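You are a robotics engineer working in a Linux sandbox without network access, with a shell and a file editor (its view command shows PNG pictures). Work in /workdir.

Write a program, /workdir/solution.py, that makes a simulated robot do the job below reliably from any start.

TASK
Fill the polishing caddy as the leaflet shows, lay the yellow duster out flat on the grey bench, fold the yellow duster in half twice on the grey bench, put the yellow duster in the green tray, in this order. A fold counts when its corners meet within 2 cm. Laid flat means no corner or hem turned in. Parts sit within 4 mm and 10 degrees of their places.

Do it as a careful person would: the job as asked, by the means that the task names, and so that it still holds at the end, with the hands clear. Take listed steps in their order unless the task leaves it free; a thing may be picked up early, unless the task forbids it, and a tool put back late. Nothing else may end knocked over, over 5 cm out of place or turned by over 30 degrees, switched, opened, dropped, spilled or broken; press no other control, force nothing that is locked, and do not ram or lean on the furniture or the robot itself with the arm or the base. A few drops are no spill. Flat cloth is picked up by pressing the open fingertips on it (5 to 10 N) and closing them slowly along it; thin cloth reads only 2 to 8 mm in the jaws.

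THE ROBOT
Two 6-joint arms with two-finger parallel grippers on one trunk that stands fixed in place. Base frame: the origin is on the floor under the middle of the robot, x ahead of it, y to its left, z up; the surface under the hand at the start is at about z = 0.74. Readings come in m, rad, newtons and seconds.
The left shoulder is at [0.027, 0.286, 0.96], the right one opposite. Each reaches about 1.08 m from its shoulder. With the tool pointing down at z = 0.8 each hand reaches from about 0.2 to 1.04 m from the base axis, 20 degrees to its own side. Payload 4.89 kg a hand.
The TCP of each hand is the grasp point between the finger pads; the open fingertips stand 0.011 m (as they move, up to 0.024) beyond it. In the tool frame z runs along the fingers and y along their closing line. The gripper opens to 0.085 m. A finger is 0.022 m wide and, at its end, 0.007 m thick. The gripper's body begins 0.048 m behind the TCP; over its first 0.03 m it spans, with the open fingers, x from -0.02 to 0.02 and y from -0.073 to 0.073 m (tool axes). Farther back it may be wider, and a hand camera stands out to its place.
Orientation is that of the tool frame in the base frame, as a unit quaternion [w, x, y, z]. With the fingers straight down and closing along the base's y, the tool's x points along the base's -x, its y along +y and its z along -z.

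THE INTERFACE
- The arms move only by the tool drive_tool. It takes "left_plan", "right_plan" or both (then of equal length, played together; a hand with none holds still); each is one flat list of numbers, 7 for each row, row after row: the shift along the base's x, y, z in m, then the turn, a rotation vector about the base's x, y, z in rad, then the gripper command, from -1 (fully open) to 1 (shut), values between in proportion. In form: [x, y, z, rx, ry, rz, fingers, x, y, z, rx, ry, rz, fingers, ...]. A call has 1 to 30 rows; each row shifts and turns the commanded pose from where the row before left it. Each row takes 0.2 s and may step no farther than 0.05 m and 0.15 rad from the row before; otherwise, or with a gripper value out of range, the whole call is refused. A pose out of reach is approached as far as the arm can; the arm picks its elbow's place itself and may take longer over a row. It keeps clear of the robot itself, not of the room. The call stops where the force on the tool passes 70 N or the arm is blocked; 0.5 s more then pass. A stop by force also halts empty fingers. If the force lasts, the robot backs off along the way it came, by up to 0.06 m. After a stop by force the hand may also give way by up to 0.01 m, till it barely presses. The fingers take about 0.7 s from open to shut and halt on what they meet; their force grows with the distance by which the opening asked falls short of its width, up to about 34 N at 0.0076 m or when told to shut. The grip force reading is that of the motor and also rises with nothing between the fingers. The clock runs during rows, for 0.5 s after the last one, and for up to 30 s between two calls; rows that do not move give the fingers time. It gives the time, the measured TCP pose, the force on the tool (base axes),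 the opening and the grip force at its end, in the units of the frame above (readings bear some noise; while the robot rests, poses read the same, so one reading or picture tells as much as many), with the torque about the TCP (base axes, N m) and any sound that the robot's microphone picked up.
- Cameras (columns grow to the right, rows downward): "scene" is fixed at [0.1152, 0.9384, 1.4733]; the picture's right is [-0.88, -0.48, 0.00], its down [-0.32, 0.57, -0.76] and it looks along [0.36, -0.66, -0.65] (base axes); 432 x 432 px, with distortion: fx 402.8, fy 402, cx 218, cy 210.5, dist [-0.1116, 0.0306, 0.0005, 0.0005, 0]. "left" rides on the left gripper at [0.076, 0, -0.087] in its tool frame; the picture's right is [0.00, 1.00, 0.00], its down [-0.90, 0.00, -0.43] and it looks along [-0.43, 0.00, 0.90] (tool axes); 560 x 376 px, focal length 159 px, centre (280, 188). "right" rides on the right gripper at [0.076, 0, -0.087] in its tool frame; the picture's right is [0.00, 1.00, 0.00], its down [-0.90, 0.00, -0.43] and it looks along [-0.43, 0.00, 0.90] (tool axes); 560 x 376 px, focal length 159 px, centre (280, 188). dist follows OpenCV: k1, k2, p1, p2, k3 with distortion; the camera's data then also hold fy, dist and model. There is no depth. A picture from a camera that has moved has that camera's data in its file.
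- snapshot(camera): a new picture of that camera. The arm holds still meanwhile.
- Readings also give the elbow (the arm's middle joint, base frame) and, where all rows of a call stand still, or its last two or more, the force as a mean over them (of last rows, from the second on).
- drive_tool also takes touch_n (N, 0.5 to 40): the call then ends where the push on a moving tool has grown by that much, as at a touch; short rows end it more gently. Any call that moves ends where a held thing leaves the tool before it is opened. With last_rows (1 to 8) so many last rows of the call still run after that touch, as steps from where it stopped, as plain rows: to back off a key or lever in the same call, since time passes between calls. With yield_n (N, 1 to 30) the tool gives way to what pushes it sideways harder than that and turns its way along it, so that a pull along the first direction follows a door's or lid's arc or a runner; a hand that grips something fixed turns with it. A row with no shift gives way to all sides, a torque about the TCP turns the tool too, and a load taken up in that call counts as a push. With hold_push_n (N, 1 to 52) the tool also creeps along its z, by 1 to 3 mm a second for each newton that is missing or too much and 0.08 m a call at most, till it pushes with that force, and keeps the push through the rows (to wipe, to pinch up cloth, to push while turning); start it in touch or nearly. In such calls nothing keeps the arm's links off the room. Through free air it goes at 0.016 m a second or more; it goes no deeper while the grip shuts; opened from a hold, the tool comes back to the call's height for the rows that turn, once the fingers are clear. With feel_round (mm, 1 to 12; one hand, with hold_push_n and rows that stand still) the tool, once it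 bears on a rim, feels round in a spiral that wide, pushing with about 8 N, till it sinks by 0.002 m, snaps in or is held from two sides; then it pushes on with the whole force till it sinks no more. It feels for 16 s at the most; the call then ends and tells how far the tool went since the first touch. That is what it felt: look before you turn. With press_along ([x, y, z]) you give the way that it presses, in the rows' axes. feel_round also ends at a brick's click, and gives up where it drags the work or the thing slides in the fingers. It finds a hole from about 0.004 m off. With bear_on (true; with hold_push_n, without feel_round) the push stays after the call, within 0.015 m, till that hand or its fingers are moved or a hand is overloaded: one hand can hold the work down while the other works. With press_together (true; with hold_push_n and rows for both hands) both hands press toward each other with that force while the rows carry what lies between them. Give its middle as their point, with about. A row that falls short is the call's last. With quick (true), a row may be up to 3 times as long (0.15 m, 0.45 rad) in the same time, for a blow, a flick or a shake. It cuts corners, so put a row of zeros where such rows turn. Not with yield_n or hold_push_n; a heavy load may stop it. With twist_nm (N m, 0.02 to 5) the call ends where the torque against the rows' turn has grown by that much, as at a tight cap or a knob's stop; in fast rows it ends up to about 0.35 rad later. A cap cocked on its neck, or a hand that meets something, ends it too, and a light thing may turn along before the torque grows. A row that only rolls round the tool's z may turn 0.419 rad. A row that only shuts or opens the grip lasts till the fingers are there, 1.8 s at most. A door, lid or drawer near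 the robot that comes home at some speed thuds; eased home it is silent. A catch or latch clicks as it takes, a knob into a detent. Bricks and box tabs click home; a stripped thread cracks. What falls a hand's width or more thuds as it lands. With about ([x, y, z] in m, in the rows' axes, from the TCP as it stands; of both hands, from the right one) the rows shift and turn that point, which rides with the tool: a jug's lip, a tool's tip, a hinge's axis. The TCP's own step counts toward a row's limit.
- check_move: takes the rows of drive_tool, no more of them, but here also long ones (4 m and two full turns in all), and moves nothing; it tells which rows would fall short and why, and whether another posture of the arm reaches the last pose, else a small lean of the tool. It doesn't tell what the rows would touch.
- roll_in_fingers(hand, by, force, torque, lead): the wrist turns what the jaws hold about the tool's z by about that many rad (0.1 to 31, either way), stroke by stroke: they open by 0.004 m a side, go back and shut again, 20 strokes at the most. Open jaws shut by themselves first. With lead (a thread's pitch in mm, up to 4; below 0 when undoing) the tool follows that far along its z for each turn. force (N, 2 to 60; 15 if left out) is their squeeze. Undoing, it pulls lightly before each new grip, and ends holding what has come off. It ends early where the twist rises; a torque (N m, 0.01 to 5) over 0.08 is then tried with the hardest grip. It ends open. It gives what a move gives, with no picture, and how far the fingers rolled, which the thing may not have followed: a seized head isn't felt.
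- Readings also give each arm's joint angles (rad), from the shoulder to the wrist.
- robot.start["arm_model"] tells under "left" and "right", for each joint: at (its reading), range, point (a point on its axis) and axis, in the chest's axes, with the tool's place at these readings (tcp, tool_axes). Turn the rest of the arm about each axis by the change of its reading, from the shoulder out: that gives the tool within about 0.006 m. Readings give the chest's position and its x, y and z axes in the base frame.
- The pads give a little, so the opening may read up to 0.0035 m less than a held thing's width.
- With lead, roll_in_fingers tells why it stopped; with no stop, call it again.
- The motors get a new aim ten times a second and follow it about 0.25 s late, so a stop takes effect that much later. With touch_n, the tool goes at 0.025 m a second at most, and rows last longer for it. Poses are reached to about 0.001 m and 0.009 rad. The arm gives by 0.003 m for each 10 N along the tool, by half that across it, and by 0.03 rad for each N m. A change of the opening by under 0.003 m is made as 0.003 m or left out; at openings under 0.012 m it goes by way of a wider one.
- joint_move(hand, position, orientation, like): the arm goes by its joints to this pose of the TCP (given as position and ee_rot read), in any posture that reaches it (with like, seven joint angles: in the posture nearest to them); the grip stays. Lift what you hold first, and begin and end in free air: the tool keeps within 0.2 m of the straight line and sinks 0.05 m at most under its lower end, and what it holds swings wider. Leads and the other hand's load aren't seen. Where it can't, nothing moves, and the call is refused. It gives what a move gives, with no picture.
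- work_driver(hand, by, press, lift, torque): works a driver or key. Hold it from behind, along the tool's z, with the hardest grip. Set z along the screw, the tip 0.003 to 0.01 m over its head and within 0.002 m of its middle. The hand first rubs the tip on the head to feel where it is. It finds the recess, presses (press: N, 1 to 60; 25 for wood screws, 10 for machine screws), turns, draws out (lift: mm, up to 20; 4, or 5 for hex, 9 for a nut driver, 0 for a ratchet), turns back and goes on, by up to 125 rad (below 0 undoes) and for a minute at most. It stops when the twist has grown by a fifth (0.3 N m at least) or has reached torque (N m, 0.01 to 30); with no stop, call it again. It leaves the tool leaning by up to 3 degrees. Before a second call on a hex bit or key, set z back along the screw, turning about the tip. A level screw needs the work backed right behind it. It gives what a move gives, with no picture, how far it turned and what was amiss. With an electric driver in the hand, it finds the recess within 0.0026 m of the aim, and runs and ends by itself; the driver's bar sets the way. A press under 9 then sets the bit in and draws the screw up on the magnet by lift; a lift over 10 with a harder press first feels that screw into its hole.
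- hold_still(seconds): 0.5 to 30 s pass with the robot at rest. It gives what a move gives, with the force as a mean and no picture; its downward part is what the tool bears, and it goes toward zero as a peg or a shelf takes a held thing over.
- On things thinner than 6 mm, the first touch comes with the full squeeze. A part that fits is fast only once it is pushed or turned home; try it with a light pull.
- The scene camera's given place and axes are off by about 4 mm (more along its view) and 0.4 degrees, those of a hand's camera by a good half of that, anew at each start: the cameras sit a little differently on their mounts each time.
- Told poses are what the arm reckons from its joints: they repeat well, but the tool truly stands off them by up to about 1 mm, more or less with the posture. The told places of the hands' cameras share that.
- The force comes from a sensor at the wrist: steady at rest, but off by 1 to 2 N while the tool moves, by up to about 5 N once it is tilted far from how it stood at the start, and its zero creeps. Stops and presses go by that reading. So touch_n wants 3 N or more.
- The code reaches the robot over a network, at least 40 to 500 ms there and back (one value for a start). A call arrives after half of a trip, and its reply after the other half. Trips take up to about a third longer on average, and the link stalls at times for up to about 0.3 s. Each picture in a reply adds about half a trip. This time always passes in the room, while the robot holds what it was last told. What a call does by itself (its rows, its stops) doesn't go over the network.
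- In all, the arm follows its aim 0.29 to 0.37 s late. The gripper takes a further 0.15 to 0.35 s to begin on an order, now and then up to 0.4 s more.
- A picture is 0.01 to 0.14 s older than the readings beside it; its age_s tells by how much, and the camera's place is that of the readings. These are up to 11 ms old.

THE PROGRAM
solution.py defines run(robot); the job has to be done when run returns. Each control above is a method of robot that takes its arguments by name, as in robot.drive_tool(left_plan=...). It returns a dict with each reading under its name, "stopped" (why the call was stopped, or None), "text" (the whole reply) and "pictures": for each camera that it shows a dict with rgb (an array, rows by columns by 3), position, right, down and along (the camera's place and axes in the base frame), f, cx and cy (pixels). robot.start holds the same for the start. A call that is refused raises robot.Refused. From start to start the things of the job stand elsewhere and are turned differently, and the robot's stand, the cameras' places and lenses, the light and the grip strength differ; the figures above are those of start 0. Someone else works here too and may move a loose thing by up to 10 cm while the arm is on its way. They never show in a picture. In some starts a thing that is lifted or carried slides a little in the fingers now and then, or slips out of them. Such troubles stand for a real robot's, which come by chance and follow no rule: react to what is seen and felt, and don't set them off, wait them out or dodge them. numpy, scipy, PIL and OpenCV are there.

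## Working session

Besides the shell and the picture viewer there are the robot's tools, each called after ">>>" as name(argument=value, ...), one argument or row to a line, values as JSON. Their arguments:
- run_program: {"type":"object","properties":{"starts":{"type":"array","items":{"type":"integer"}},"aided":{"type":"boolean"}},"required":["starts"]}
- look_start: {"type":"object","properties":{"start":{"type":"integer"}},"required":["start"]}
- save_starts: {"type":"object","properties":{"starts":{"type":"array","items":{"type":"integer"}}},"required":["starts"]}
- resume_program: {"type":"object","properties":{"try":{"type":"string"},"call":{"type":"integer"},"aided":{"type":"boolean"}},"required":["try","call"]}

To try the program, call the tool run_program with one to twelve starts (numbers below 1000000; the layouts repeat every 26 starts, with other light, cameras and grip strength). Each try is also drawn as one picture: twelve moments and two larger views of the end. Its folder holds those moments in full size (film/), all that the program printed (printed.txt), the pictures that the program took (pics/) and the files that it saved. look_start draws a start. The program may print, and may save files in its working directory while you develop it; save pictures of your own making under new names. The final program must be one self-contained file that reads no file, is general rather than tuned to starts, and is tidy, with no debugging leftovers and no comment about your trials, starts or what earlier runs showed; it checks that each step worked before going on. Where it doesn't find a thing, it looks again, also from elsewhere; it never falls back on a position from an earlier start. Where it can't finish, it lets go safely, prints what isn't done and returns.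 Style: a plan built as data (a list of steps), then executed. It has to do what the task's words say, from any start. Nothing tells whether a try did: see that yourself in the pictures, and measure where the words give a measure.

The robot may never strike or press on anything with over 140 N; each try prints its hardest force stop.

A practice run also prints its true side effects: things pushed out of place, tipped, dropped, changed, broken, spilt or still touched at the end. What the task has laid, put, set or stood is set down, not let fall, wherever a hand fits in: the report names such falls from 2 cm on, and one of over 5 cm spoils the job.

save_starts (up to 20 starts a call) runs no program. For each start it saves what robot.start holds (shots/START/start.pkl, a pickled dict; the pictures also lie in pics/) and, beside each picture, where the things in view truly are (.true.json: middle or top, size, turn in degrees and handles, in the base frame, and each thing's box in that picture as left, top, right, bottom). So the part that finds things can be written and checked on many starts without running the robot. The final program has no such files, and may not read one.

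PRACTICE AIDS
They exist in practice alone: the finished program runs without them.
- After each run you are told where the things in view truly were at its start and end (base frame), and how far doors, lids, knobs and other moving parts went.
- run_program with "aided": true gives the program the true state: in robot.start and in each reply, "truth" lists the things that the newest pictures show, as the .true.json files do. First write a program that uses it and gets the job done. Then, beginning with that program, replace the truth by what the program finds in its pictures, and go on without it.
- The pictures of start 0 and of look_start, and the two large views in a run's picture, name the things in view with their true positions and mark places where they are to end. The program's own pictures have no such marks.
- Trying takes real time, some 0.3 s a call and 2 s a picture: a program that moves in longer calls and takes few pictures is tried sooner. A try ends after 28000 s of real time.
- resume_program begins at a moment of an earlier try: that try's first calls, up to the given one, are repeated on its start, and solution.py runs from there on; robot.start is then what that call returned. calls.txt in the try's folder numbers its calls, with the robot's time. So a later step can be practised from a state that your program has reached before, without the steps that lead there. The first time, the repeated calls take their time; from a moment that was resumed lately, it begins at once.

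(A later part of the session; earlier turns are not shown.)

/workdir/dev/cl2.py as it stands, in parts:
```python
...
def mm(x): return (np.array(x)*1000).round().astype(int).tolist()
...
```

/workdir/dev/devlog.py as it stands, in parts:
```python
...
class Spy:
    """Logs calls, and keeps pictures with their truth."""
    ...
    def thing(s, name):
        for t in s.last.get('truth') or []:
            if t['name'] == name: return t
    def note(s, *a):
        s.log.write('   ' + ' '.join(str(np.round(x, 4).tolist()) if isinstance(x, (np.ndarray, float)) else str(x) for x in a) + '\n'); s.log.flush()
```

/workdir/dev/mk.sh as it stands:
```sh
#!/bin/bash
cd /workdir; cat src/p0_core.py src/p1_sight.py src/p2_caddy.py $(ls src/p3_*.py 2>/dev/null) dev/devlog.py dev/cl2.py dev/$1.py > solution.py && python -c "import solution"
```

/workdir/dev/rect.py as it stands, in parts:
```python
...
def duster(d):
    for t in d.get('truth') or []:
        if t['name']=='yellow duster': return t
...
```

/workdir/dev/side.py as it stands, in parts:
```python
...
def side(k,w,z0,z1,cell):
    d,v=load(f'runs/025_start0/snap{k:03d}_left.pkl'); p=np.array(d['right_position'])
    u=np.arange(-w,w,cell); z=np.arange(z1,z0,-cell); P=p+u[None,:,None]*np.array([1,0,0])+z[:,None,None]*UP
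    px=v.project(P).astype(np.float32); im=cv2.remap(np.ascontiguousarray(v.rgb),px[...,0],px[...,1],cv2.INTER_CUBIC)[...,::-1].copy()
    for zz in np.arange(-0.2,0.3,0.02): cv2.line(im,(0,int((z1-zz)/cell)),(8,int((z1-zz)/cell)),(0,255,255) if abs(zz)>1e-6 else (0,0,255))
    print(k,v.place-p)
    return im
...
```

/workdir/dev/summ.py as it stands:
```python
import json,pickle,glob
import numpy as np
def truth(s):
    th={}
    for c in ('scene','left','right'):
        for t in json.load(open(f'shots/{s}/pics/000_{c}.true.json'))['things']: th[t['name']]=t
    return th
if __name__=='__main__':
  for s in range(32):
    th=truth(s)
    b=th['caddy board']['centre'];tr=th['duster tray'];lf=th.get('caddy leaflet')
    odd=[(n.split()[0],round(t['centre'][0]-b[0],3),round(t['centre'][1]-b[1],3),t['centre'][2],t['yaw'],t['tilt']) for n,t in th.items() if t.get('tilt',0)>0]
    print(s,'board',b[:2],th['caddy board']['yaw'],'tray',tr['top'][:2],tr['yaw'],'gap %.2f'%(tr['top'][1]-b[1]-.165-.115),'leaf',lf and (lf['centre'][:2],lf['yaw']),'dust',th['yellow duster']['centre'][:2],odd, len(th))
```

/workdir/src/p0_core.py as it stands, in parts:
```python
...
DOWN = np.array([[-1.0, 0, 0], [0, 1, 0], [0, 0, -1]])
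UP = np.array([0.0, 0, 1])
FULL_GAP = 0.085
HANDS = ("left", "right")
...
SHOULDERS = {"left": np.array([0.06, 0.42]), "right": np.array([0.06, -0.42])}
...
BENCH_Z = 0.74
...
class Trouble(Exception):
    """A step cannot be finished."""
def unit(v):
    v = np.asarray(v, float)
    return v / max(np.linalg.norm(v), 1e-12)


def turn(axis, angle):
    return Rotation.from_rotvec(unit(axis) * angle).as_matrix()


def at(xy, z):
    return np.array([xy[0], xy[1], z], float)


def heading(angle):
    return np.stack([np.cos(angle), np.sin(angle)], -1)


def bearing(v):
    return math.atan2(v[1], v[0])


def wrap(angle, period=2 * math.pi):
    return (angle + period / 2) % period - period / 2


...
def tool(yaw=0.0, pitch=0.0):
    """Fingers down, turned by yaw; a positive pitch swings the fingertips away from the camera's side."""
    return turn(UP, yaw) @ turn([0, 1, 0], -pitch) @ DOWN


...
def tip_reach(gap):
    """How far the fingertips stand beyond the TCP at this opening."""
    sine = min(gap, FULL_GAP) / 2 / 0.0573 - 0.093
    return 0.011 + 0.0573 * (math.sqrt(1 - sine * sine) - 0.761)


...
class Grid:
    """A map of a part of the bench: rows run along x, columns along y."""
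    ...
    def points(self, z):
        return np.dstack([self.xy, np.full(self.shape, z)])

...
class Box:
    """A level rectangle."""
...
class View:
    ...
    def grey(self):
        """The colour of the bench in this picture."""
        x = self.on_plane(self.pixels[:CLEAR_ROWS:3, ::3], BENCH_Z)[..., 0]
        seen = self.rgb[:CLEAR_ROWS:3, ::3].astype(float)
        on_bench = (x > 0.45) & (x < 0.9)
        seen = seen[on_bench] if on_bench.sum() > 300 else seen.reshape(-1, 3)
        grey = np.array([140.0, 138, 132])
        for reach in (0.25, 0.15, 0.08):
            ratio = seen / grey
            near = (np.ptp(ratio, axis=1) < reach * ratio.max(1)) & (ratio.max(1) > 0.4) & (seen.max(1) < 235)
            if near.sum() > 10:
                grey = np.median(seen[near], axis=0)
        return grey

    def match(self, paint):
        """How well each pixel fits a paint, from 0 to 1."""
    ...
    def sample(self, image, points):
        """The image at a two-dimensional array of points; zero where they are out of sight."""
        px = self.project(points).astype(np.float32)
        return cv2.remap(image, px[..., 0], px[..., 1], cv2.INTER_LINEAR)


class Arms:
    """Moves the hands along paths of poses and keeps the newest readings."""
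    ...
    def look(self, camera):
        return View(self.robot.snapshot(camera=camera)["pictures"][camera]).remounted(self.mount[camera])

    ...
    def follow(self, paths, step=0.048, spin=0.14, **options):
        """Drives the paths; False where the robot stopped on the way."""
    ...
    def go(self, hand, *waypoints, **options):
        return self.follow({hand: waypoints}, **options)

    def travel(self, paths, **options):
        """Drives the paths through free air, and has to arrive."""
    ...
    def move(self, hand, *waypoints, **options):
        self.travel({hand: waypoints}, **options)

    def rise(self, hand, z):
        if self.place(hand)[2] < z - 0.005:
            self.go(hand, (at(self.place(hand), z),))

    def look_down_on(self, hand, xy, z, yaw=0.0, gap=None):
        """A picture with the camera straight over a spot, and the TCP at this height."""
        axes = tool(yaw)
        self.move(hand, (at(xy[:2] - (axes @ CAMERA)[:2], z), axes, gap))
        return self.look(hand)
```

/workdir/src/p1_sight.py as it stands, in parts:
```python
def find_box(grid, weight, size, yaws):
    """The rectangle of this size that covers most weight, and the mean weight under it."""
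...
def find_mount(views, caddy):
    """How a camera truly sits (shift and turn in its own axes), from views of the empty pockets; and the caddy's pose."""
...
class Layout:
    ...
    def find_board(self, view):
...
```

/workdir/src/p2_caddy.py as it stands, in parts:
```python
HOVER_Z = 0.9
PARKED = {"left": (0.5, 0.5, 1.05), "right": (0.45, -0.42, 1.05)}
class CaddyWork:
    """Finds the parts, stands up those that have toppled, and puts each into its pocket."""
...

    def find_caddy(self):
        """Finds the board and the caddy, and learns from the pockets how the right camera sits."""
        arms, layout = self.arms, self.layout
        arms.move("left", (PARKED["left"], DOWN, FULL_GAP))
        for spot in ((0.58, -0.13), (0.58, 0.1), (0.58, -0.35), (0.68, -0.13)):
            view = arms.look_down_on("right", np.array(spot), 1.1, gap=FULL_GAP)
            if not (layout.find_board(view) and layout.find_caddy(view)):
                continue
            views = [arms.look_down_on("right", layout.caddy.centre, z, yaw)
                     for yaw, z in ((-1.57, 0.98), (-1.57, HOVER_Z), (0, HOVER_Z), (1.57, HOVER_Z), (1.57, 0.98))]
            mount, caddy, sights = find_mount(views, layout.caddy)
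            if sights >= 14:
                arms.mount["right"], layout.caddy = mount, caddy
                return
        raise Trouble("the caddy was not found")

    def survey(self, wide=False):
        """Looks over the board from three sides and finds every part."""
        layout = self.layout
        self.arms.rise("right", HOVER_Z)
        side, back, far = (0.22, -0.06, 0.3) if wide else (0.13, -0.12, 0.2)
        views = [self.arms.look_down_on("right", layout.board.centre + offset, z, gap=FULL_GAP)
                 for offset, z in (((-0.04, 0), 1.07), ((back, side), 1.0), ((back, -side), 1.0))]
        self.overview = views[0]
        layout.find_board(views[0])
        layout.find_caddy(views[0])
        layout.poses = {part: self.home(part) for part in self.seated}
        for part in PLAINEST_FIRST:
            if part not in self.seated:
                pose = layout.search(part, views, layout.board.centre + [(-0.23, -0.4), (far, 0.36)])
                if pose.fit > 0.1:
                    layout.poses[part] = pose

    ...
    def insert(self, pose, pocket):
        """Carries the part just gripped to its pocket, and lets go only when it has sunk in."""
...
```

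View /workdir/view/a.png

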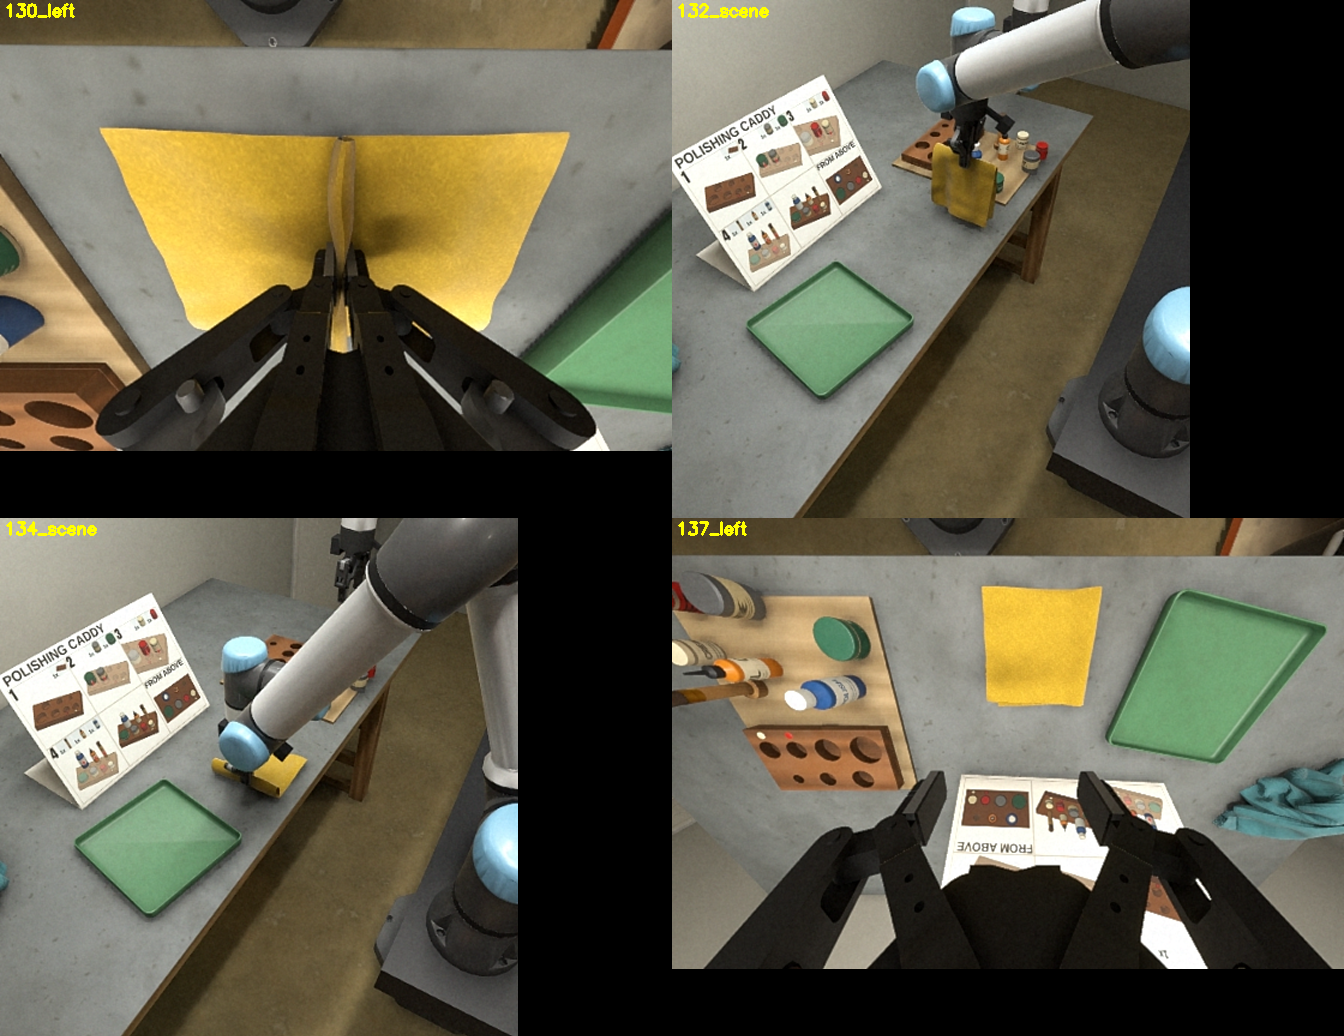

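```bash
cd /workdir && grep -n "touch_n: 2\|touch_n': 2" -A1 runs/014_start1/log.txt | cut -c1-330 | head -8; cat > src/p3_duster.py <<'E'


SIDE = 0.318
CLOTH_Z = 0.742
SHUT_Z = 0.764
TRAY_SIDE = 0.23
TRAY_Z = 0.762
OUTWARD = {"left": -math.pi / 2, "right": math.pi / 2}
LEFTWARD = {"left": 1, "right": -1}
AHEAD, LEFT = np.eye(2)


def closing_along(hand, way):
    """Fingers down and closing along a level direction, the camera away from the other hand and from the far side."""
    usual = OUTWARD[hand] * 0.6
    return tool(usual + wrap(bearing(way) - math.pi / 2 - usual, math.pi))


class Outline:
    """The duster as seen from above: its edge, a point every millimetre, and the rectangle round it."""

    def __init__(self, grid, mask):
        contour = max(cv2.findContours(mask, cv2.RETR_EXTERNAL, cv2.CHAIN_APPROX_NONE)[0], key=cv2.contourArea)
        edge = ndimage.gaussian_filter1d(grid.place(contour[:, 0, ::-1]), 1.5, axis=0, mode="wrap")
        run = np.r_[0, np.linalg.norm(np.diff(edge, axis=0), axis=1).cumsum()]
        self.edge = np.array([np.interp(np.arange(0, run[-1], 0.001), run, values) for values in edge.T]).T
        self.share = cv2.contourArea(contour) * grid.cell ** 2 / SIDE ** 2
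        inside = ndimage.distance_transform_edt(cv2.drawContours(np.zeros_like(mask), [contour], 0, 1, -1))
        self.core = grid.place(np.unravel_index(inside.argmax(), inside.shape))
        centre, size, degrees = cv2.minAreaRect(np.float32(self.edge * 1000))
        yaw = wrap(math.radians(degrees), math.pi / 2)
        swapped = round((math.radians(degrees) - yaw) / (math.pi / 2)) % 2
        self.box = Box(np.array(centre) / 1000, yaw, np.array(size[::-1] if swapped else size) / 1000)

    def arms(self, index, reach=40):
        """The two directions in which the edge leaves one of its points."""
        point = self.edge[index]
        return [unit(self.edge[(index + step) % len(self.edge)] - point) for step in (-reach, reach)]

    def hems(self):
        """Pairs of square corners (left, right) with a whole straight hem between them."""
        back, on = (np.roll(self.edge, step, axis=0) - self.edge for step in (40, -40))
        cosine = (back * on).sum(1) / np.linalg.norm(back, axis=1) / np.linalg.norm(on, axis=1)
        corners = np.flatnonzero((cosine == ndimage.maximum_filter1d(cosine, 61, mode="wrap")) & (np.abs(cosine) < 0.42))
        for first, second in itertools.permutations(corners, 2):
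            chord = np.linalg.norm(self.edge[second] - self.edge[first])
            if SIDE - 0.035 < chord < SIDE + 0.012 and (second - first) % len(self.edge) < 1000 * (SIDE + 0.025):
                yield sorted(self.edge[[first, second]], key=lambda corner: -corner[1])

    def far_hem(self):
        """The corners of a hem that runs across the far side, if there is one."""
        for left, right in self.hems():
            if unit(left - right)[1] > 0.85 and (left + right)[0] / 2 > self.core[0]:
                return {"left": left, "right": right}

    def gaps(self):
        """How far the edge stays from each corner of the rectangle."""
        return np.linalg.norm(self.edge - self.box.corners()[:, None], axis=-1).min(1)


class DusterWork:
    """Lays the duster flat between the board and the tray, folds it and puts it in the tray."""

    def __init__(self, arms, layout):
        self.arms, self.layout = arms, layout
        self.origin = self.tray_home = None

    def spot(self, ahead, left):
        """A place on the bench, from the middle of the working space's front edge."""
        return self.origin + (ahead, left)

    def stand_by(self, hand):
        self.arms.rise(hand, 0.95)
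        self.arms.move(hand, (at(self.spot(0.05, 0.4 * LEFTWARD[hand]), 1.0), DOWN, FULL_GAP))

    def find_tray(self):
        """The rim of the tray, and the picture that shows it."""
        arms = self.arms
        arms.rise("left", 0.95)
        for aside in (0.6, 0.75, 0.45):
            spot = self.layout.board.centre + (-0.02, aside)
            for z, reach, yaws in ((1.05, 0.35, np.arange(-45, 45, 3.0)), (1.0, 0.2, np.arange(-45, 45, 0.75))):
                view = arms.look_down_on("left", spot, z, gap=FULL_GAP)
                grid = Grid(spot - reach, spot + reach, reach / 180)
                green = view.sample(view.match("green"), grid.points(TRAY_Z))
                tray, fit = find_box(grid, green, (TRAY_SIDE, TRAY_SIDE), np.radians(yaws))
                spot = tray.centre
                if fit < 0.25:
                    break
            else:
                return tray, view
        raise Trouble("the tray was not found")

    def slide_tray(self, tray, goal):
        """Slides the tray over the bench by its near wall."""
        arms = self.arms
        wall = (0.0015 - TRAY_SIDE / 2, 0)
        z = TRAY_Z - 0.011 + tip_reach(0)
        arms.move("left", (at(tray.place(wall), 0.9), tool(tray.yaw - math.pi / 2), 0.03), (at(tray.place(wall), z + 0.02),))
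        arms.go("left", (at(tray.place(wall), z),), touch_n=4)
        arms.go("left", (None, None, 0.0), (None,))
        held = arms.gap("left") > 0.0008 and arms.place("left")[2] < z + 0.004
        if held:
            steps = [Box(tray.centre + share * (goal.centre - tray.centre), tray.yaw + share * (goal.yaw - tray.yaw), tray.size)
                     for share in (0.25, 0.5, 0.75, 1)]
            arms.go("left", *[(at(box.place(wall), z), tool(box.yaw - math.pi / 2)) for box in steps], step=0.02, spin=0.08)
        arms.go("left", (None, None, 0.03), (None,))
        arms.rise("left", 0.95)
        return held

    def make_room(self):
        """Finds the working space, and slides the tray aside where that is too narrow for the flat duster."""
        edge = self.layout.board.corners()[:, 1].max()
        self.arms.rise("right", 0.95)
        self.arms.move("right", (PARKED["right"], DOWN, FULL_GAP))
        for _ in range(5):
            tray, view = self.find_tray()
            grid = Grid((0.3, edge), (0.6, tray.centre[1]), 0.001)
            floor = view.sample(view.match("floor") - view.match("bench"), grid.points(BENCH_Z))
            front = grid.xy[floor.mean(1).cumsum().argmax(), 0, 0]
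            self.origin = np.array([front, edge + 0.185])
            if tray.corners()[:, 1].min() > edge + 0.38:
                return
            if self.slide_tray(tray, Box(self.spot(0.15, 0.24 + TRAY_SIDE / 2), 0, tray.size)):
                self.tray_home = self.tray_home or tray
        raise Trouble("there is no room for the duster")

    def return_tray(self):
        for _ in range(5):
            if self.tray_home is None:
                return
            tray, _ = self.find_tray()
            if np.linalg.norm(tray.corners() - self.tray_home.corners(), axis=1).max() < 0.015:
                self.tray_home = None
            else:
                self.slide_tray(tray, self.tray_home)
        raise Trouble("the tray is not back in its place")

    def outline(self, hand="left", places=((0.135, 0, 1.03), (0.2, 0.2, 1.1), (0.2, -0.15, 1.1))):
        """The duster from above, looked for from each place in turn."""
        self.arms.rise(hand, 0.95)
        for ahead, left, z in places:
            view = self.arms.look_down_on(hand, self.spot(ahead, left), z, gap=FULL_GAP)
            grid = Grid(self.spot(0.002, left - 0.42), self.spot(ahead + 0.24, left + 0.42), 0.001)
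            mask = np.uint8(view.sample(view.match("duster"), grid.points(CLOTH_Z)) > 0.5)
            if mask.sum() > 3000:
                return Outline(grid, mask)
        raise Trouble("the duster was not found")

    def pinch(self, spots, gap):
        """Presses the open fingertips on the cloth and shuts them along it; spots hold a place and axes for each hand."""
        arms = self.arms
        arms.travel({h: [(at(xy, 0.93), axes, gap), (at(xy, 0.756 + tip_reach(gap)),)] for h, (xy, axes) in spots.items()})
        arms.follow({h: [(at(xy, BENCH_Z + 0.005),)] for h, (xy, _) in spots.items()}, touch_n=4)
        closing = [(None, None, opening) for opening in np.linspace(gap, 0, math.ceil(gap / 0.015) + 1)]
        arms.follow({h: [(None,), (None,), *closing, (None,)] for h in spots}, hold_push_n=7)
        arms.follow({h: [(arms.place(h) + 0.012 * UP,), (None,)] for h in spots})
        return self.holds(*spots)

    def holds(self, *hands):
        return all(self.arms.asked[h] == 0 and self.arms.gap(h) > 0.0012 for h in hands)

    def carry(self, paths):
        self.arms.travel(paths, step=0.03)
        if not self.holds(*paths):
            raise Trouble("the duster slipped out of the fingers")

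    def release(self, *hands, gap=0.04):
        arms = self.arms
        arms.follow({h: [(None, None, gap), (None,)] for h in hands})
        arms.follow({h: [(at(arms.place(h), 0.9),)] for h in hands})

    def let_go(self):
        """Lowers the duster onto the bench if a hand still has it, and raises both hands."""
        arms = self.arms
        for hand in HANDS[::-1]:
            if self.holds(hand) and arms.place(hand)[2] > 0.8:
                both = [h for h in HANDS if self.holds(h)]
                shift = self.spot(0.15, 0) - np.mean([arms.place(h)[:2] for h in both], axis=0)
                arms.follow({h: [(arms.place(h) + at(shift, 0),), (at(arms.place(h)[:2] + shift, 0.79),)] for h in both})
            if arms.asked[hand] == 0:
                self.release(hand)
        for hand in HANDS[::-1]:
            self.stand_by(hand)

    def hanging_length(self):
        """How far the duster hangs below the left hand's fingertips, as the right hand sees it from the side."""
        arms = self.arms
        hand = arms.place("left")
        arms.move("right", (hand + (-0.06, -0.3, -0.22), tool(math.pi / 2, 1.1)))
        view = arms.look("right")
        aside, depth = np.meshgrid(np.arange(-0.14, 0.14, 0.004), np.arange(0.1, 0.5, 0.004))
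        yellow = view.sample(view.match("duster"), hand + np.dstack([aside, 0 * aside, -depth])) > 0.8
        labels, count = ndimage.label(yellow)
        if not count:
            raise Trouble("the duster does not hang from the hand")
        return depth[labels == np.bincount(labels[yellow]).argmax()].max() - tip_reach(0)

    def trail(self):
        """Lets the duster hang from the left hand and draws it out to the left, so that its lowest corner lies free."""
        arms, start = self.arms, self.spot(0.15, -0.1)
        self.carry({"left": [(at(arms.place("left"), 1.05),), (at(start, 1.22), tool(OUTWARD["left"])), (None,), (None,)]})
        length = self.hanging_length()
        run = min(length, 0.3)
        self.carry({"left": [(at(start - 0.04 * LEFT, SHUT_Z + length + 0.025),),
                             (at(start + (run - 0.02) * LEFT, SHUT_Z + length - run + 0.025),)]})

    def take_tip(self, hand, way):
        """Pinches the corner that trails farthest in a direction."""
        other = self.arms.place("left" if hand == "right" else "right")[:2]
        for gap, inset in ((0.04, 0.006), (0.05, 0.012), (0.065, 0.016)):
            shape = self.outline(hand, [(0.135, -0.14, 0.98)]) if hand == "right" else self.outline()
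            index = np.argmax(shape.edge @ way)
            tip, (along, across) = shape.edge[index], sorted(shape.arms(index), key=lambda arm: arm @ way)
            inward = unit(across - along * (across @ along))
            width = (gap / 2 + inset) * math.tan(min(math.acos(np.clip(along @ across, -1, 1)), 1.3))
            spot = tip + along * (gap / 2 + inset) + inward * min(0.008 + inset, width / 2)
            if np.linalg.norm(spot - other) < 0.16:
                raise Trouble("the corner lies too near the other hand")
            if self.pinch({hand: (spot, closing_along(hand, along))}, gap):
                return
            self.release(hand)
        raise Trouble("the corner could not be pinched")

    def abreast(self, ahead, span, z, angle=math.pi / 2):
        """A waypoint for each hand, the two side by side."""
        return {h: (at(self.spot(ahead, 0) + heading(angle) * LEFTWARD[h] * span / 2, z), tool(OUTWARD[h])) for h in HANDS}

    def carry_both(self, *waypoints):
        self.carry({h: [waypoint[h] for waypoint in waypoints] for h in HANDS})

    def spread(self):
        """Lifts the duster in both hands, draws it taut and lays it on the bench toward the robot; gives the span."""
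        arms = self.arms
        apart = arms.place("left") - arms.place("right")
        span, angle = np.linalg.norm(apart), bearing(apart)
        self.carry_both(self.abreast(0.16, span, 0.93, angle), self.abreast(0.18, span, 1.0, (angle + math.pi / 2) / 2),
                        self.abreast(0.2, span, 1.08))
        arms.follow({h: [waypoint] for h, waypoint in self.abreast(0.2, 0.43, 1.08).items()}, touch_n=3)
        span = np.linalg.norm(arms.place("left") - arms.place("right")) - 0.008
        self.carry_both(*(self.abreast(ahead, span, z) for ahead, z in
                          ((0.2, 1.08), (0.28, 1.08), (0.28, 1.045), (0.05, 0.81), (0.02, 0.775))))
        return span

    def uncover_hem(self, shape):
        """Passes the duster from corner to corner until it lies with a whole hem free; gives how it then lies."""
        if not self.pinch({"left": (shape.core, tool(OUTWARD["left"]))}, 0.05):
            raise Trouble("the duster could not be pinched")
        for _ in range(3):
            self.trail()
            self.take_tip("right", -LEFT)
            for _ in range(3):
                self.spread()
                self.release("left")
                if self.outline().far_hem():
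                    self.release("right")
                    self.stand_by("right")
                    return
                self.take_tip("left", AHEAD)
            self.release("right")
            self.stand_by("right")
        raise Trouble("no hem came free")

    def hem_spots(self, hem, inward, sideways):
        """A spot inside each corner of the far hem, and the direction from that hem into the cloth."""
        along = unit(hem["left"] - hem["right"])
        into = np.array([-along[1], along[0]])
        return {h: hem[h] + into * inward - along * LEFTWARD[h] * sideways for h in HANDS}, into

    def shake_out(self, shape):
        """Lays the duster down by its far corners, these left to hang out over the bench's edge, and draws it back up."""
        arms = self.arms
        spots, into = self.hem_spots(shape.far_hem(), 0.028, 0.014)
        if not self.pinch({h: (spots[h], closing_along(h, into)) for h in HANDS}, 0.045):
            raise Trouble("the corners could not be pinched")
        span = self.spread()
        if shape.share > 0.65:
            self.carry_both(self.abreast(-0.04, span, 0.768))
        self.release(*HANDS, gap=0.045)
        self.stand_by("right")
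        hem = self.outline().far_hem()
        if hem:
            spots, _ = self.hem_spots(hem, 0.022, 0.03)
            span = np.linalg.norm(spots["left"] - spots["right"])
            arms.travel({h: [(at(spots[h], 0.93), DOWN, 0.03), (at(spots[h], 0.772),)] for h in HANDS})
            arms.follow({h: [(at(spots[h], 0.755),)] for h in HANDS}, touch_n=3)
            arms.follow({h: [(None,), (None,), (self.abreast(SIDE - 0.012, span, arms.place(h)[2])[h][0],)] for h in HANDS},
                        step=0.015, hold_push_n=4)
            self.release(*HANDS, gap=0.03)
            self.stand_by("right")

    def is_flat(self, shape):
        return (np.abs(shape.box.size - SIDE).max() < 0.01 and shape.gaps().max() < 0.01 and shape.share > 0.95)

    def lay_flat(self):
        for _ in range(10):
            shape = self.outline()
            if self.is_flat(shape):
                return
            try:
                if shape.far_hem():
                    self.shake_out(shape)
                else:
                    self.uncover_hem(shape)
            except Trouble as trouble:
                print(f"duster: {trouble}; trying again")
                self.let_go()
        raise Trouble("the duster does not lie flat")

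    def double_over(self, spots, start, way):
        """Lifts the duster by the ridge just pinched, so that its halves hang together, and draws them down on the bench."""
        arms = self.arms
        profile = ((0, 0.92), (0, 0.92), (0, 0.92), (0.01, 0.895), (0.11, 0.8), (0.17, 0.782), (0.2, 0.776))
        self.carry({h: [(at(arms.place(h), 0.85),)] + [(at(start[h] + way * run, z), closing_along(h, way)) for run, z in profile]
                    for h in spots})
        self.release(*spots, gap=0.03)

    def fold_once(self):
        box = self.outline().box
        spots = {h: box.place((0, LEFTWARD[h] * (box.size[1] / 2 - 0.014))) for h in HANDS}
        if not self.pinch({h: (spots[h], closing_along(h, box.axes[0])) for h in HANDS}, 0.045):
            raise Trouble("the duster could not be pinched")
        span = np.linalg.norm(spots["left"] - spots["right"]) - 0.004
        self.double_over(spots, {h: self.spot(0.26, LEFTWARD[h] * span / 2) for h in HANDS}, -AHEAD)
        self.stand_by("right")
        self.outline()

    def fold_again(self):
        box = self.outline().box
        if not self.pinch({"left": (box.place((0, -0.004)), closing_along("left", box.axes[1]))}, FULL_GAP):
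            raise Trouble("the duster could not be pinched")
        self.double_over(["left"], {"left": self.spot(0.14, -0.19 + 0.0)}, LEFT)
        self.outline()

    def put_in_tray(self):
        arms, gap = self.arms, 0.075
        tray, _ = self.find_tray()
        box = self.outline().box
        spot = box.place((0, box.size[1] / 2 - gap / 2 - 0.01))
        if not self.pinch({"left": (spot, closing_along("left", box.axes[1]))}, gap):
            raise Trouble("the duster could not be pinched")
        axes = turn(UP, tray.yaw - box.yaw) @ arms.axes("left")
        profile = ((-0.09, 0.89), (-0.09, 0.89), (-0.085, 0.865), (-0.02, 0.8), (0.005, 0.784))
        self.carry({"left": [(at(spot, 0.83),), (at(spot + 0.02 * box.axes[1], 0.89),)]
                    + [(at(tray.place((0, run)), z), axes) for run, z in profile]})
        arms.go("left", (at(arms.place("left"), 0.755),), touch_n=3)
        place = arms.place("left")
        opening = [(place + at(tray.axes[1], 0) * share * gap / 2, None, share * gap) for share in (0.25, 0.5, 0.75, 1)]
        arms.go("left", (None,), (None,), *opening, (None,), hold_push_n=5)
        self.find_tray()
E
python - <<'E'
import re
s=open('/workdir/src/p2_caddy.py').read()
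old=s[s.index('    def find_caddy(self):'):s.index('    def survey(self')]
new='''    def find_caddy(self):
        """Finds the board and the caddy, and learns from the empty pockets how the hands' cameras sit."""
        arms, layout = self.arms, self.layout
        for spot in ((0.58, -0.13), (0.58, 0.1), (0.58, -0.35), (0.68, -0.13)):
            arms.move("left", (PARKED["left"], DOWN, FULL_GAP))
            view = arms.look_down_on("right", np.array(spot), 1.1, gap=FULL_GAP)
            if layout.find_board(view) and layout.find_caddy(view) and self.calibrate("right") and self.calibrate("left"):
                return
        raise Trouble("the caddy was not found")

    def calibrate(self, hand):
        arms, layout = self.arms, self.layout
        reach = layout.caddy.centre - SHOULDERS[hand]
        spot = SHOULDERS[hand] + unit(reach) * min(np.linalg.norm(reach), 0.81)
        arms.mount[hand] = np.zeros(6)
        views = [arms.look_down_on(hand, spot, z, yaw)
                 for yaw, z in ((-1.57, 0.98), (-1.57, HOVER_Z), (0, HOVER_Z), (1.57, HOVER_Z), (1.57, 0.98))]
        arms.move(hand, (PARKED[hand] if hand == "left" else at(spot - (0.2, 0.3), 1.05), DOWN))
        mount, caddy, sights = find_mount(views, layout.caddy)
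        if sights >= 12:
            arms.mount[hand] = mount
            layout.caddy = caddy if hand == "right" else layout.caddy
        return sights >= 12

'''
open('/workdir/src/p2_caddy.py','w').write(s.replace(old,new))
E
cat > dev/run_cloth.py <<'E'
def traced(robot,obj,names):
    for n in names:
        def w(f,n=n):
            def g(*a,**k):
                robot.note('>',n)
                try: r=f(*a,**k)
                except Trouble as t: robot.note('!!',n,t); raise
                if isinstance(r,Outline):
                    robot.note('<',n,'box',r.box.centre,round(r.box.yaw,3),r.box.size,'share',round(r.share,3),'gaps',mm(r.gaps()),'hem',bool(r.far_hem()))
                elif n=='find_tray':
                    t=robot.thing('green tray'); robot.note('<',n,r[0].centre,round(math.degrees(r[0].yaw),1),'true',t and (t['centre'],(t['yaw']+45)%90-45))
                elif r is not None: robot.note('<',n,r)
                return r
            return g
        setattr(obj,n,w(getattr(obj,n)))
def brief(robot,tag):
    d=robot.thing('yellow duster')
    if d:
        o=np.array(d['own_corners']); D=sorted(round(1000*np.linalg.norm(o[i]-o[j])) for i in range(4) for j in range(i))
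        print(tag,'t',robot.rd['time'],'open',d['lies_open'],'top',d['top_z'],D)
def run(robot):
    robot=Spy(robot); a=Arms(robot); c=CaddyWork(a); d=DusterWork(a,c.layout)
    traced(robot,d,['find_tray','slide_tray','outline','pinch','let_go','hanging_length','trail','take_tip','spread','uncover_hem','shake_out','fold_once','fold_again','put_in_tray'])
    fm=find_mount
    def fm2(*x):
        r=fm(*x); robot.note('mount',r[0],r[1].centre,r[2]); return r
    globals()['find_mount']=fm2
    robot.cloth=False; c.find_caddy(); robot.cloth=True
    try:
        for f in (d.make_room,d.lay_flat,d.fold_once,d.fold_again,d.return_tray,d.put_in_tray):
            f(); brief(robot,getattr(f,'__name__',''))
    except Trouble as t: print('TROUBLE',t)
    robot.note('origin',d.origin)
E
sed -i 's/^            return g$/            g.__name__=n; return g/' dev/run_cloth.py; dev/mk.sh run_cloth
```

```text
9:#9 t=142.0 real=67 drive_tool {'left_plan': 1, 'right_plan': 1, 'touch_n': 2} left:p=[0.7501, 0.3541, 1.0697] F=[0.1, 0.2, -0.3] gap=0.0027 gf=5.9 right:p=[0.75, 0.0563, 1.0689] F=[-0.1, -0.4, -0.4] gap=0.0027 gf=2.3 STOP stopped in row 1 (right hand): the force on the tool changed by as much as was asked; the commanded pose n
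10-#10 t= real=69 snapshot {'camera': 'scene'}  snap003 open=0.08 top=1.06 own=[[0.758, 0.363, 0.777], [0.751, 0.052, 0.776], [0.747, 0.051, 1.031], [0.742, 0.365, 1.03]]
--
29:#29 t=185.4 real=165 drive_tool {'left_plan': 1, 'right_plan': 1, 'touch_n': 2} left:p=[0.5103, 0.3499, 1.0601] F=[0.3, -0.7, -0.3] gap=0.0027 gf=6.7 right:p=[0.5096, 0.06, 1.0599] F=[0.0, 0.6, -0.5] gap=0.0023 gf=30.0 STOP stopped in row 1 (left hand): the force on the tool changed by as much as was asked; the commanded pose
30-#30 t= real=166 snapshot {'camera': 'scene'}  snap008 open=0.08 top=1.051 own=[[0.517, 0.362, 0.766], [0.516, 0.047, 0.766], [0.504, 0.046, 1.023], [0.505, 0.362, 1.02]]
```

```bash
cd /workdir && python - <<'E'
import sys; sys.path.insert(0,'dev')
from summ import *
ok=[]
for s in range(26):
    th=truth(s); b=th['caddy board']['centre']
    m=max(t['centre'][1]-b[1] for n,t in th.items() if any(k in n for k in ('tin','roll','pot','bottle','brush')))
    tall=max(th[n]['centre'][1]-b[1] for n in ('blue polish bottle','orange oil bottle') if n in th)
    print((s,round(m,2),round(tall,2)),end=' ')
E
```

```text
(0, 0.11, 0.01) (1, 0.1, 0.08) (2, 0.15, 0.13) (3, 0.19, 0.06) (4, 0.21, 0.21) (5, 0.14, 0.14) (6, 0.21, 0.21) (7, 0.1, 0.1) (8, 0.14, 0.11) (9, 0.12, 0.12) (10, 0.12, 0.08) (11, 0.12, 0.06) (12, 0.21, 0.21) (13, 0.15, 0.11) (14, 0.12, 0.11) (15, 0.15, 0.11) (16, 0.12, 0.1) (17, 0.09, 0.08) (18, 0.1, 0.05) (19, 0.13, 0.11) (20, 0.12, 0.1) (21, 0.13, 0.08) (22, 0.21, 0.21) (23, 0.19, 0.19) (24, 0.09, 0.02) (25, 0.13, 0.06) 
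```

>>> run_program(
  starts=[0,10,17,18,25,11],
  aided=true,
)

```text
start 0: the program ran to its end; ended at 242 s after 118 calls; force stops 0; side effects: duster on the floor; picture: runs/030_start0/film.png
truly, at the start (base frame, m): green wax tin middle [0.573, -0.024, 0.767], turned 94.0 degrees; steel wool roll middle [0.454, -0.105, 0.773], turned 47.0 degrees; red touch-up pot middle [0.496, -0.189, 0.769], turned -54.0 degrees; cream touch-up pot middle [0.58, -0.095, 0.769], turned -169.0 degrees; blue polish bottle middle [0.522, -0.119, 0.797], turned -61.0 degrees; orange oil bottle middle [0.592, -0.148, 0.795], turned -45.0 degrees; round dusting brush middle [0.56, -0.21, 0.801], turned -90.0 degrees; yellow duster middle [0.647, 0.205, 0.757], its own corners [[0.722, 0.246, 0.741], [0.747, 0.159, 0.746], [0.585, 0.23, 0.742], [0.57, 0.266, 0.741]], 26% lying open; grey bench top [0.795, 0.2, 0.74], turned -90.0 degrees; duster tray top [0.566, 0.535, 0.744], turned -76.0 degrees; caddy board middle [0.605, -0.13, 0.751], turned -90.0 degrees; polishing caddy middle [0.69, -0.13, 0.761], turned -90.0 degrees
truly, at the end (base frame, m): green wax tin middle [0.573, -0.024, 0.767], turned 94.0 degrees; steel wool roll middle [0.454, -0.105, 0.773], turned 47.0 degrees; red touch-up pot middle [0.496, -0.189, 0.769], turned -54.0 degrees; cream touch-up pot middle [0.58, -0.095, 0.769], turned -169.0 degrees; blue polish bottle middle [0.522, -0.119, 0.797], turned -61.0 degrees; orange oil bottle middle [0.592, -0.148, 0.795], turned -45.0 degrees; round dusting brush middle [0.56, -0.21, 0.801], turned -90.0 degrees; yellow duster middle [0.327, 0.034, 0.017], its own corners [[0.361, -0.135, 0.001], [0.378, 0.044, 0.001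], [0.332, 0.174, 0.001], [0.357, 0.109, 0.008]], 29% lying open; grey bench top [0.795, 0.2, 0.74], turned -90.0 degrees; duster tray top [0.566, 0.535, 0.744], turned -76.0 degrees; caddy board middle [0.605, -0.13, 0.751], turned -90.0 degrees; polishing caddy middle [0.69, -0.13, 0.761], turned -90.0 degrees
make_room t 44.6 open 0.26 top 0.806 [39, 91, 138, 153, 177, 207]
duster: the corner lies too near the other hand; trying again
duster: the corner lies too near the other hand; trying again
duster: the corner lies too near the other hand; trying again
duster: the corner lies too near the other hand; trying again
TROUBLE the duster was not found

start 10: the program ran to its end; ended at 599 s after 226 calls; force stops 0; side effects: duster tray was pushed out of place; picture: runs/030_start10/film.png
truly, at the start (base frame, m): green wax tin middle [0.482, 0.089, 0.765], turned 102.0 degrees; steel wool roll middle [0.552, -0.037, 0.773], turned -155.0 degrees; red touch-up pot middle [0.642, -0.16, 0.769], turned 169.0 degrees; cream touch-up pot middle [0.553, -0.145, 0.769], turned -126.0 degrees; blue polish bottle middle [0.61, 0.05, 0.797], turned -90.0 degrees; orange oil bottle middle [0.637, -0.008, 0.795], turned 125.0 degrees; round dusting brush middle [0.61, -0.11, 0.801], turned -90.0 degrees; yellow duster middle [0.667, 0.32, 0.763], its own corners [[0.718, 0.352, 0.741], [0.752, 0.27, 0.741], [0.701, 0.326, 0.791], [0.64, 0.415, 0.757]], 20% lying open; grey bench top [0.845, 0.3, 0.74], turned -90.0 degrees; duster tray top [0.64, 0.504, 0.744], turned -85.0 degrees; green tray middle [0.64, 0.504, 0.751], turned -85.0 degrees; caddy board middle [0.655, -0.03, 0.751], turned -90.0 degrees; polishing caddy middle [0.74, -0.03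, 0.761], turned -90.0 degrees; caddy leaflet middle [0.937, 0.364, 0.873], turned -105.0 degrees
truly, at the end (base frame, m): green wax tin middle [0.482, 0.089, 0.765], turned 102.0 degrees; steel wool roll middle [0.552, -0.037, 0.773], turned -155.0 degrees; red touch-up pot middle [0.642, -0.16, 0.769], turned 169.0 degrees; cream touch-up pot middle [0.553, -0.145, 0.769], turned -126.0 degrees; blue polish bottle middle [0.61, 0.05, 0.797], turned -90.0 degrees; orange oil bottle middle [0.637, -0.008, 0.795], turned 125.0 degrees; round dusting brush middle [0.61, -0.11, 0.801], turned -90.0 degrees; yellow duster middle [0.589, 0.288, 0.755], its own corners [[0.596, 0.175, 0.741], [0.533, 0.322, 0.743], [0.533, 0.214, 0.75], [0.587, 0.261, 0.757]], 19% lying open; grey bench top [0.845, 0.3, 0.74], turned -90.0 degrees; duster tray top [0.45, 0.648, 0.744], turned -90.0 degrees; green tray middle [0.45, 0.648, 0.751], turned -90.0 degrees; caddy board middle [0.655, -0.03, 0.751], turned -90.0 degrees; polishing caddy middle [0.74, -0.03, 0.761], turned -90.0 degrees
make_room t 77.7 open 0.21 top 0.794 [51, 87, 90, 124, 131, 202]
duster: the duster does not hang from the hand; trying again
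duster: the duster does not hang from the hand; trying again
duster: the left hand fell short of its aim; trying again
duster: the left hand fell short of its aim; trying again
duster: the corner lies too near the other hand; trying again
duster: the corner lies too near the other hand; trying again
duster: the corner lies too near the other hand; trying again
duster: the corner lies too near the other hand; trying again
duster: the corner lies too near the other hand; trying again
duster: the duster does not hang from the hand; trying again
TROUBLE the duster does not lie flat

start 17: the program ran to its end; ended at 571 s after 210 calls; force stops 0; side effects: duster tray was pushed out of place; picture: runs/030_start17/film.png
truly, at the start (base frame, m): green wax tin middle [0.496, -0.04, 0.767], turned -74.0 degrees; steel wool roll middle [0.558, -0.286, 0.769], turned -97.0 degrees; red touch-up pot middle [0.626, -0.314, 0.756], turned 176.0 degrees; cream touch-up pot middle [0.441, -0.131, 0.769], turned 114.0 degrees; blue polish bottle middle [0.581, -0.047, 0.797], turned 28.0 degrees; orange oil bottle middle [0.502, -0.173, 0.795], turned 118.0 degrees; round dusting brush middle [0.56, -0.21, 0.801], turned -90.0 degrees; yellow duster middle [0.619, 0.231, 0.757], its own corners [[0.668, 0.274, 0.741], [0.73, 0.233, 0.746], [0.525, 0.215, 0.741], [0.516, 0.26, 0.741]], 23% lying open; grey bench top [0.795, 0.2, 0.74], turned -90.0 degrees; duster tray top [0.536, 0.459, 0.744], turned -95.0 degrees; caddy board middle [0.605, -0.13, 0.751], turned -90.0 degrees; polishing caddy middle [0.69, -0.13, 0.761], turned -90.0 degrees; caddy leaflet middle [0.855, 0.271, 0.873], turned -96.0 degrees; green tray middle [0.536, 0.459, 0.751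], turned -95.0 degrees
truly, at the end (base frame, m): green wax tin middle [0.496, -0.04, 0.767], turned -74.0 degrees; steel wool roll middle [0.558, -0.286, 0.769], turned -97.0 degrees; red touch-up pot middle [0.626, -0.314, 0.756], turned 176.0 degrees; cream touch-up pot middle [0.441, -0.131, 0.769], turned 114.0 degrees; blue polish bottle middle [0.581, -0.047, 0.797], turned 28.0 degrees; orange oil bottle middle [0.502, -0.173, 0.795], turned 118.0 degrees; round dusting brush middle [0.56, -0.21, 0.801], turned -90.0 degrees; yellow duster middle [0.546, 0.233, 0.759], its own corners [[0.541, 0.142, 0.75], [0.567, 0.169, 0.748], [0.538, 0.176, 0.79], [0.548, 0.148, 0.752]], 14% lying open; grey bench top [0.795, 0.2, 0.74], turned -90.0 degrees; duster tray top [0.544, 0.548, 0.744], turned -90.0 degrees; green tray middle [0.544, 0.548, 0.751], turned -90.0 degrees; caddy board middle [0.605, -0.13, 0.751], turned -90.0 degrees; polishing caddy middle [0.69, -0.13, 0.761], turned -90.0 degrees
make_room t 82.4 open 0.23 top 0.799 [46, 74, 153, 155, 206, 216]
duster: the corner lies too near the other hand; trying again
duster: the corner lies too near the other hand; trying again
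duster: the corner lies too near the other hand; trying again
duster: the corner lies too near the other hand; trying again
duster: the corner lies too near the other hand; trying again
duster: the corner lies too near the other hand; trying again
duster: the corner lies too near the other hand; trying again
duster: the corner lies too near the other hand; trying again
duster: the corner lies too near the other hand; trying again
duster: the corner lies too near the other hand; trying again
TROUBLE the duster does not lie flat

start 18: the program ran to its end; ended at 474 s after 208 calls; force stops 0; side effects: duster tray was pushed out of place; picture: runs/030_start18/film.png
truly, at the start (base frame, m): green wax tin middle [0.477, -0.035, 0.767], turned -90.0 degrees; steel wool roll middle [0.491, -0.166, 0.773], turned 174.0 degrees; red touch-up pot middle [0.578, -0.263, 0.769], turned 111.0 degrees; cream touch-up pot middle [0.452, -0.253, 0.769], turned -31.0 degrees; blue polish bottle middle [0.574, -0.077, 0.797], turned -126.0 degrees; orange oil bottle middle [0.495, -0.101, 0.795], turned 71.0 degrees; round dusting brush middle [0.56, -0.21, 0.801], turned -90.0 degrees; yellow duster middle [0.574, 0.238, 0.763], its own corners [[0.611, 0.283, 0.741], [0.676, 0.244, 0.741], [0.542, 0.253, 0.802], [0.534, 0.31, 0.752]], 18% lying open; grey bench top [0.795, 0.2, 0.74], turned -90.0 degrees; duster tray top [0.572, 0.428, 0.744], turned -87.0 degrees; caddy board middle [0.605, -0.13, 0.751], turned -90.0 degrees; polishing caddy middle [0.69, -0.13, 0.761], turned -90.0 degrees; caddy leaflet middle [0.939, 0.12, 0.873], turned -79.0 degrees; green tray middle [0.572, 0.428, 0.751], turned -87.0 degrees
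truly, at the end (base frame, m): green wax tin middle [0.477, -0.035, 0.767], turned -90.0 degrees; steel wool roll middle [0.491, -0.166, 0.773], turned 174.0 degrees; red touch-up pot middle [0.578, -0.263, 0.769], turned 111.0 degrees; cream touch-up pot middle [0.452, -0.253, 0.769], turned -31.0 degrees; blue polish bottle middle [0.574, -0.077, 0.797], turned -126.0 degrees; orange oil bottle middle [0.495, -0.101, 0.795], turned 71.0 degrees; round dusting brush middle [0.56, -0.21, 0.801], turned -90.0 degrees; yellow duster middle [0.535, 0.184, 0.759], its own corners [[0.507, 0.072, 0.741], [0.574, 0.213, 0.741], [0.561, 0.14, 0.753], [0.574, 0.15, 0.741]], 21% lying open; grey bench top [0.795, 0.2, 0.74], turned -90.0 degrees; duster tray top [0.451, 0.548, 0.744], turned -90.0 degrees; green tray middle [0.451, 0.548, 0.751], turned -90.0 degrees; caddy board middle [0.605, -0.13, 0.751], turned -90.0 degrees; polishing caddy middle [0.69, -0.13, 0.761], turned -90.0 degrees
make_room t 67.5 open 0.18 top 0.808 [76, 86, 87, 98, 148, 161]
duster: the corner lies too near the other hand; trying again
duster: the corner lies too near the other hand; trying again
duster: the corner lies too near the other hand; trying again
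duster: the duster does not hang from the hand; trying again
duster: the corner lies too near the other hand; trying again
duster: the corner lies too near the other hand; trying again
duster: the corner lies too near the other hand; trying again
duster: the corner lies too near the other hand; trying again
duster: the corner lies too near the other hand; trying again
duster: the corner lies too near the other hand; trying again
TROUBLE the duster does not lie flat

start 25: the program ran to its end; ended at 433 s after 196 calls; force stops 1, the hardest at 70 N; side effects: duster on the floor; duster tray was pushed out of place; picture: runs/030_start25/film.png
truly, at the start (base frame, m): green wax tin middle [0.452, -0.108, 0.767], turned 77.0 degrees; steel wool roll middle [0.522, -0.099, 0.773], turned 75.0 degrees; red touch-up pot middle [0.528, -0.355, 0.769], turned 17.0 degrees; cream touch-up pot middle [0.452, -0.366, 0.769], turned -57.0 degrees; blue polish bottle middle [0.551, -0.167, 0.797], turned 90.0 degrees; orange oil bottle middle [0.505, -0.272, 0.795], turned 159.0 degrees; round dusting brush middle [0.56, -0.31, 0.801], turned -90.0 degrees; yellow duster middle [0.554, 0.088, 0.759], its own corners [[0.615, 0.121, 0.741], [0.665, 0.059, 0.741], [0.481, 0.082, 0.741], [0.544, 0.183, 0.741]], 23% lying open; grey bench top [0.795, 0.1, 0.74], turned -90.0 degrees; duster tray top [0.63, 0.316, 0.744], turned -59.0 degrees; caddy board middle [0.605, -0.23, 0.751], turned -90.0 degrees; polishing caddy middle [0.69, -0.23, 0.761], turned -90.0 degrees; green tray middle [0.63, 0.316, 0.751], turned -59.0 degrees
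truly, at the end (base frame, m): green wax tin middle [0.452, -0.108, 0.767], turned 77.0 degrees; steel wool roll middle [0.528, -0.099, 0.773], turned 70.0 degrees; red touch-up pot middle [0.528, -0.355, 0.769], turned 17.0 degrees; cream touch-up pot middle [0.452, -0.366, 0.769], turned -57.0 degrees; blue polish bottle middle [0.551, -0.167, 0.797], turned 90.0 degrees; orange oil bottle middle [0.505, -0.272, 0.795], turned 159.0 degrees; round dusting brush middle [0.56, -0.31, 0.801], turned -90.0 degrees; yellow duster middle [0.347, -0.022, 0.017], its own corners [[0.308, -0.163, 0.002], [0.358, -0.049, 0.003], [0.457, 0.065, 0.001], [0.283, -0.05, 0.001]], 27% lying open; grey bench top [0.795, 0.1, 0.74], turned -90.0 degrees; duster tray top [0.45, 0.447, 0.744], turned -90.0 degrees; caddy board middle [0.605, -0.23, 0.751], turned -90.0 degrees; polishing caddy middle [0.69, -0.23, 0.761], turned -90.0 degrees; caddy leaflet middle [0.947, 0.139, 0.873], turned -97.0 degrees
make_room t 62.3 open 0.23 top 0.81 [80, 94, 119, 140, 173, 185]
duster: the corner lies too near the other hand; trying again
duster: the corner lies too near the other hand; trying again
duster: the corner lies too near the other hand; trying again
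duster: the duster does not hang from the hand; trying again
duster: the duster does not hang from the hand; trying again
duster: stopped in row 21 (right hand): the force on the tool passed its limit at 70 N (the readings are from after the stop); the commanded pose is now the measured one; trying again
duster: the corner lies too near the other hand; trying again
duster: the duster was not found; trying again
TROUBLE the duster was not found

start 11: the program ran to its end; ended at 275 s after 146 calls; force stops 0; side effects: duster on the floor; picture: runs/030_start11/film.png
truly, at the start (base frame, m): green wax tin middle [0.564, -0.113, 0.767], turned 115.0 degrees; steel wool roll middle [0.527, -0.213, 0.773], turned -90.0 degrees; red touch-up pot middle [0.505, -0.281, 0.769], turned 140.0 degrees; cream touch-up pot middle [0.5, -0.404, 0.756], turned -1.0 degrees; blue polish bottle middle [0.635, -0.171, 0.797], turned -71.0 degrees; orange oil bottle middle [0.572, -0.361, 0.795], turned 58.0 degrees; round dusting brush middle [0.61, -0.31, 0.801], turned -90.0 degrees; yellow duster middle [0.645, 0.101, 0.762], its own corners [[0.706, 0.128, 0.744], [0.728, 0.044, 0.742], [0.65, 0.128, 0.789], [0.571, 0.176, 0.746]], 20% lying open; grey bench top [0.845, 0.1, 0.74], turned -90.0 degrees; duster tray top [0.655, 0.464, 0.744], turned -92.0 degrees; caddy board middle [0.655, -0.23, 0.751], turned -90.0 degrees; polishing caddy middle [0.74, -0.23, 0.761], turned -90.0 degrees
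truly, at the end (base frame, m): green wax tin middle [0.564, -0.113, 0.767], turned 115.0 degrees; steel wool roll middle [0.527, -0.213, 0.773], turned -90.0 degrees; red touch-up pot middle [0.505, -0.281, 0.769], turned 140.0 degrees; cream touch-up pot middle [0.5, -0.404, 0.756], turned -1.0 degrees; blue polish bottle middle [0.635, -0.171, 0.797], turned -71.0 degrees; orange oil bottle middle [0.572, -0.361, 0.795], turned 58.0 degrees; round dusting brush middle [0.61, -0.31, 0.801], turned -90.0 degrees; yellow duster middle [0.428, 0.098, 0.013], its own corners [[0.277, 0.041, 0.002], [0.431, -0.049, 0.001], [0.406, 0.097, 0.001], [0.449, 0.152, 0.001]], 42% lying open; grey bench top [0.845, 0.1, 0.74], turned -90.0 degrees; duster tray top [0.655, 0.464, 0.744], turned -92.0 degrees; green tray middle [0.655, 0.464, 0.751], turned -92.0 degrees; caddy board middle [0.655, -0.23, 0.751], turned -90.0 degrees
make_room t 45.8 open 0.2 top 0.799 [72, 87, 102, 124, 143, 205]
duster: the corner lies too near the other hand; trying again
duster: the duster could not be pinched; trying again
duster: the duster could not be pinched; trying again
duster: the duster could not be pinched; trying again
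duster: the duster could not be pinched; trying again
duster: the duster could not be pinched; trying again
duster: the duster could not be pinched; trying again
duster: the duster could not be pinched; trying again
duster: the duster could not be pinched; trying again
duster: the duster could not be pinched; trying again
TROUBLE the duster does not lie flat
```

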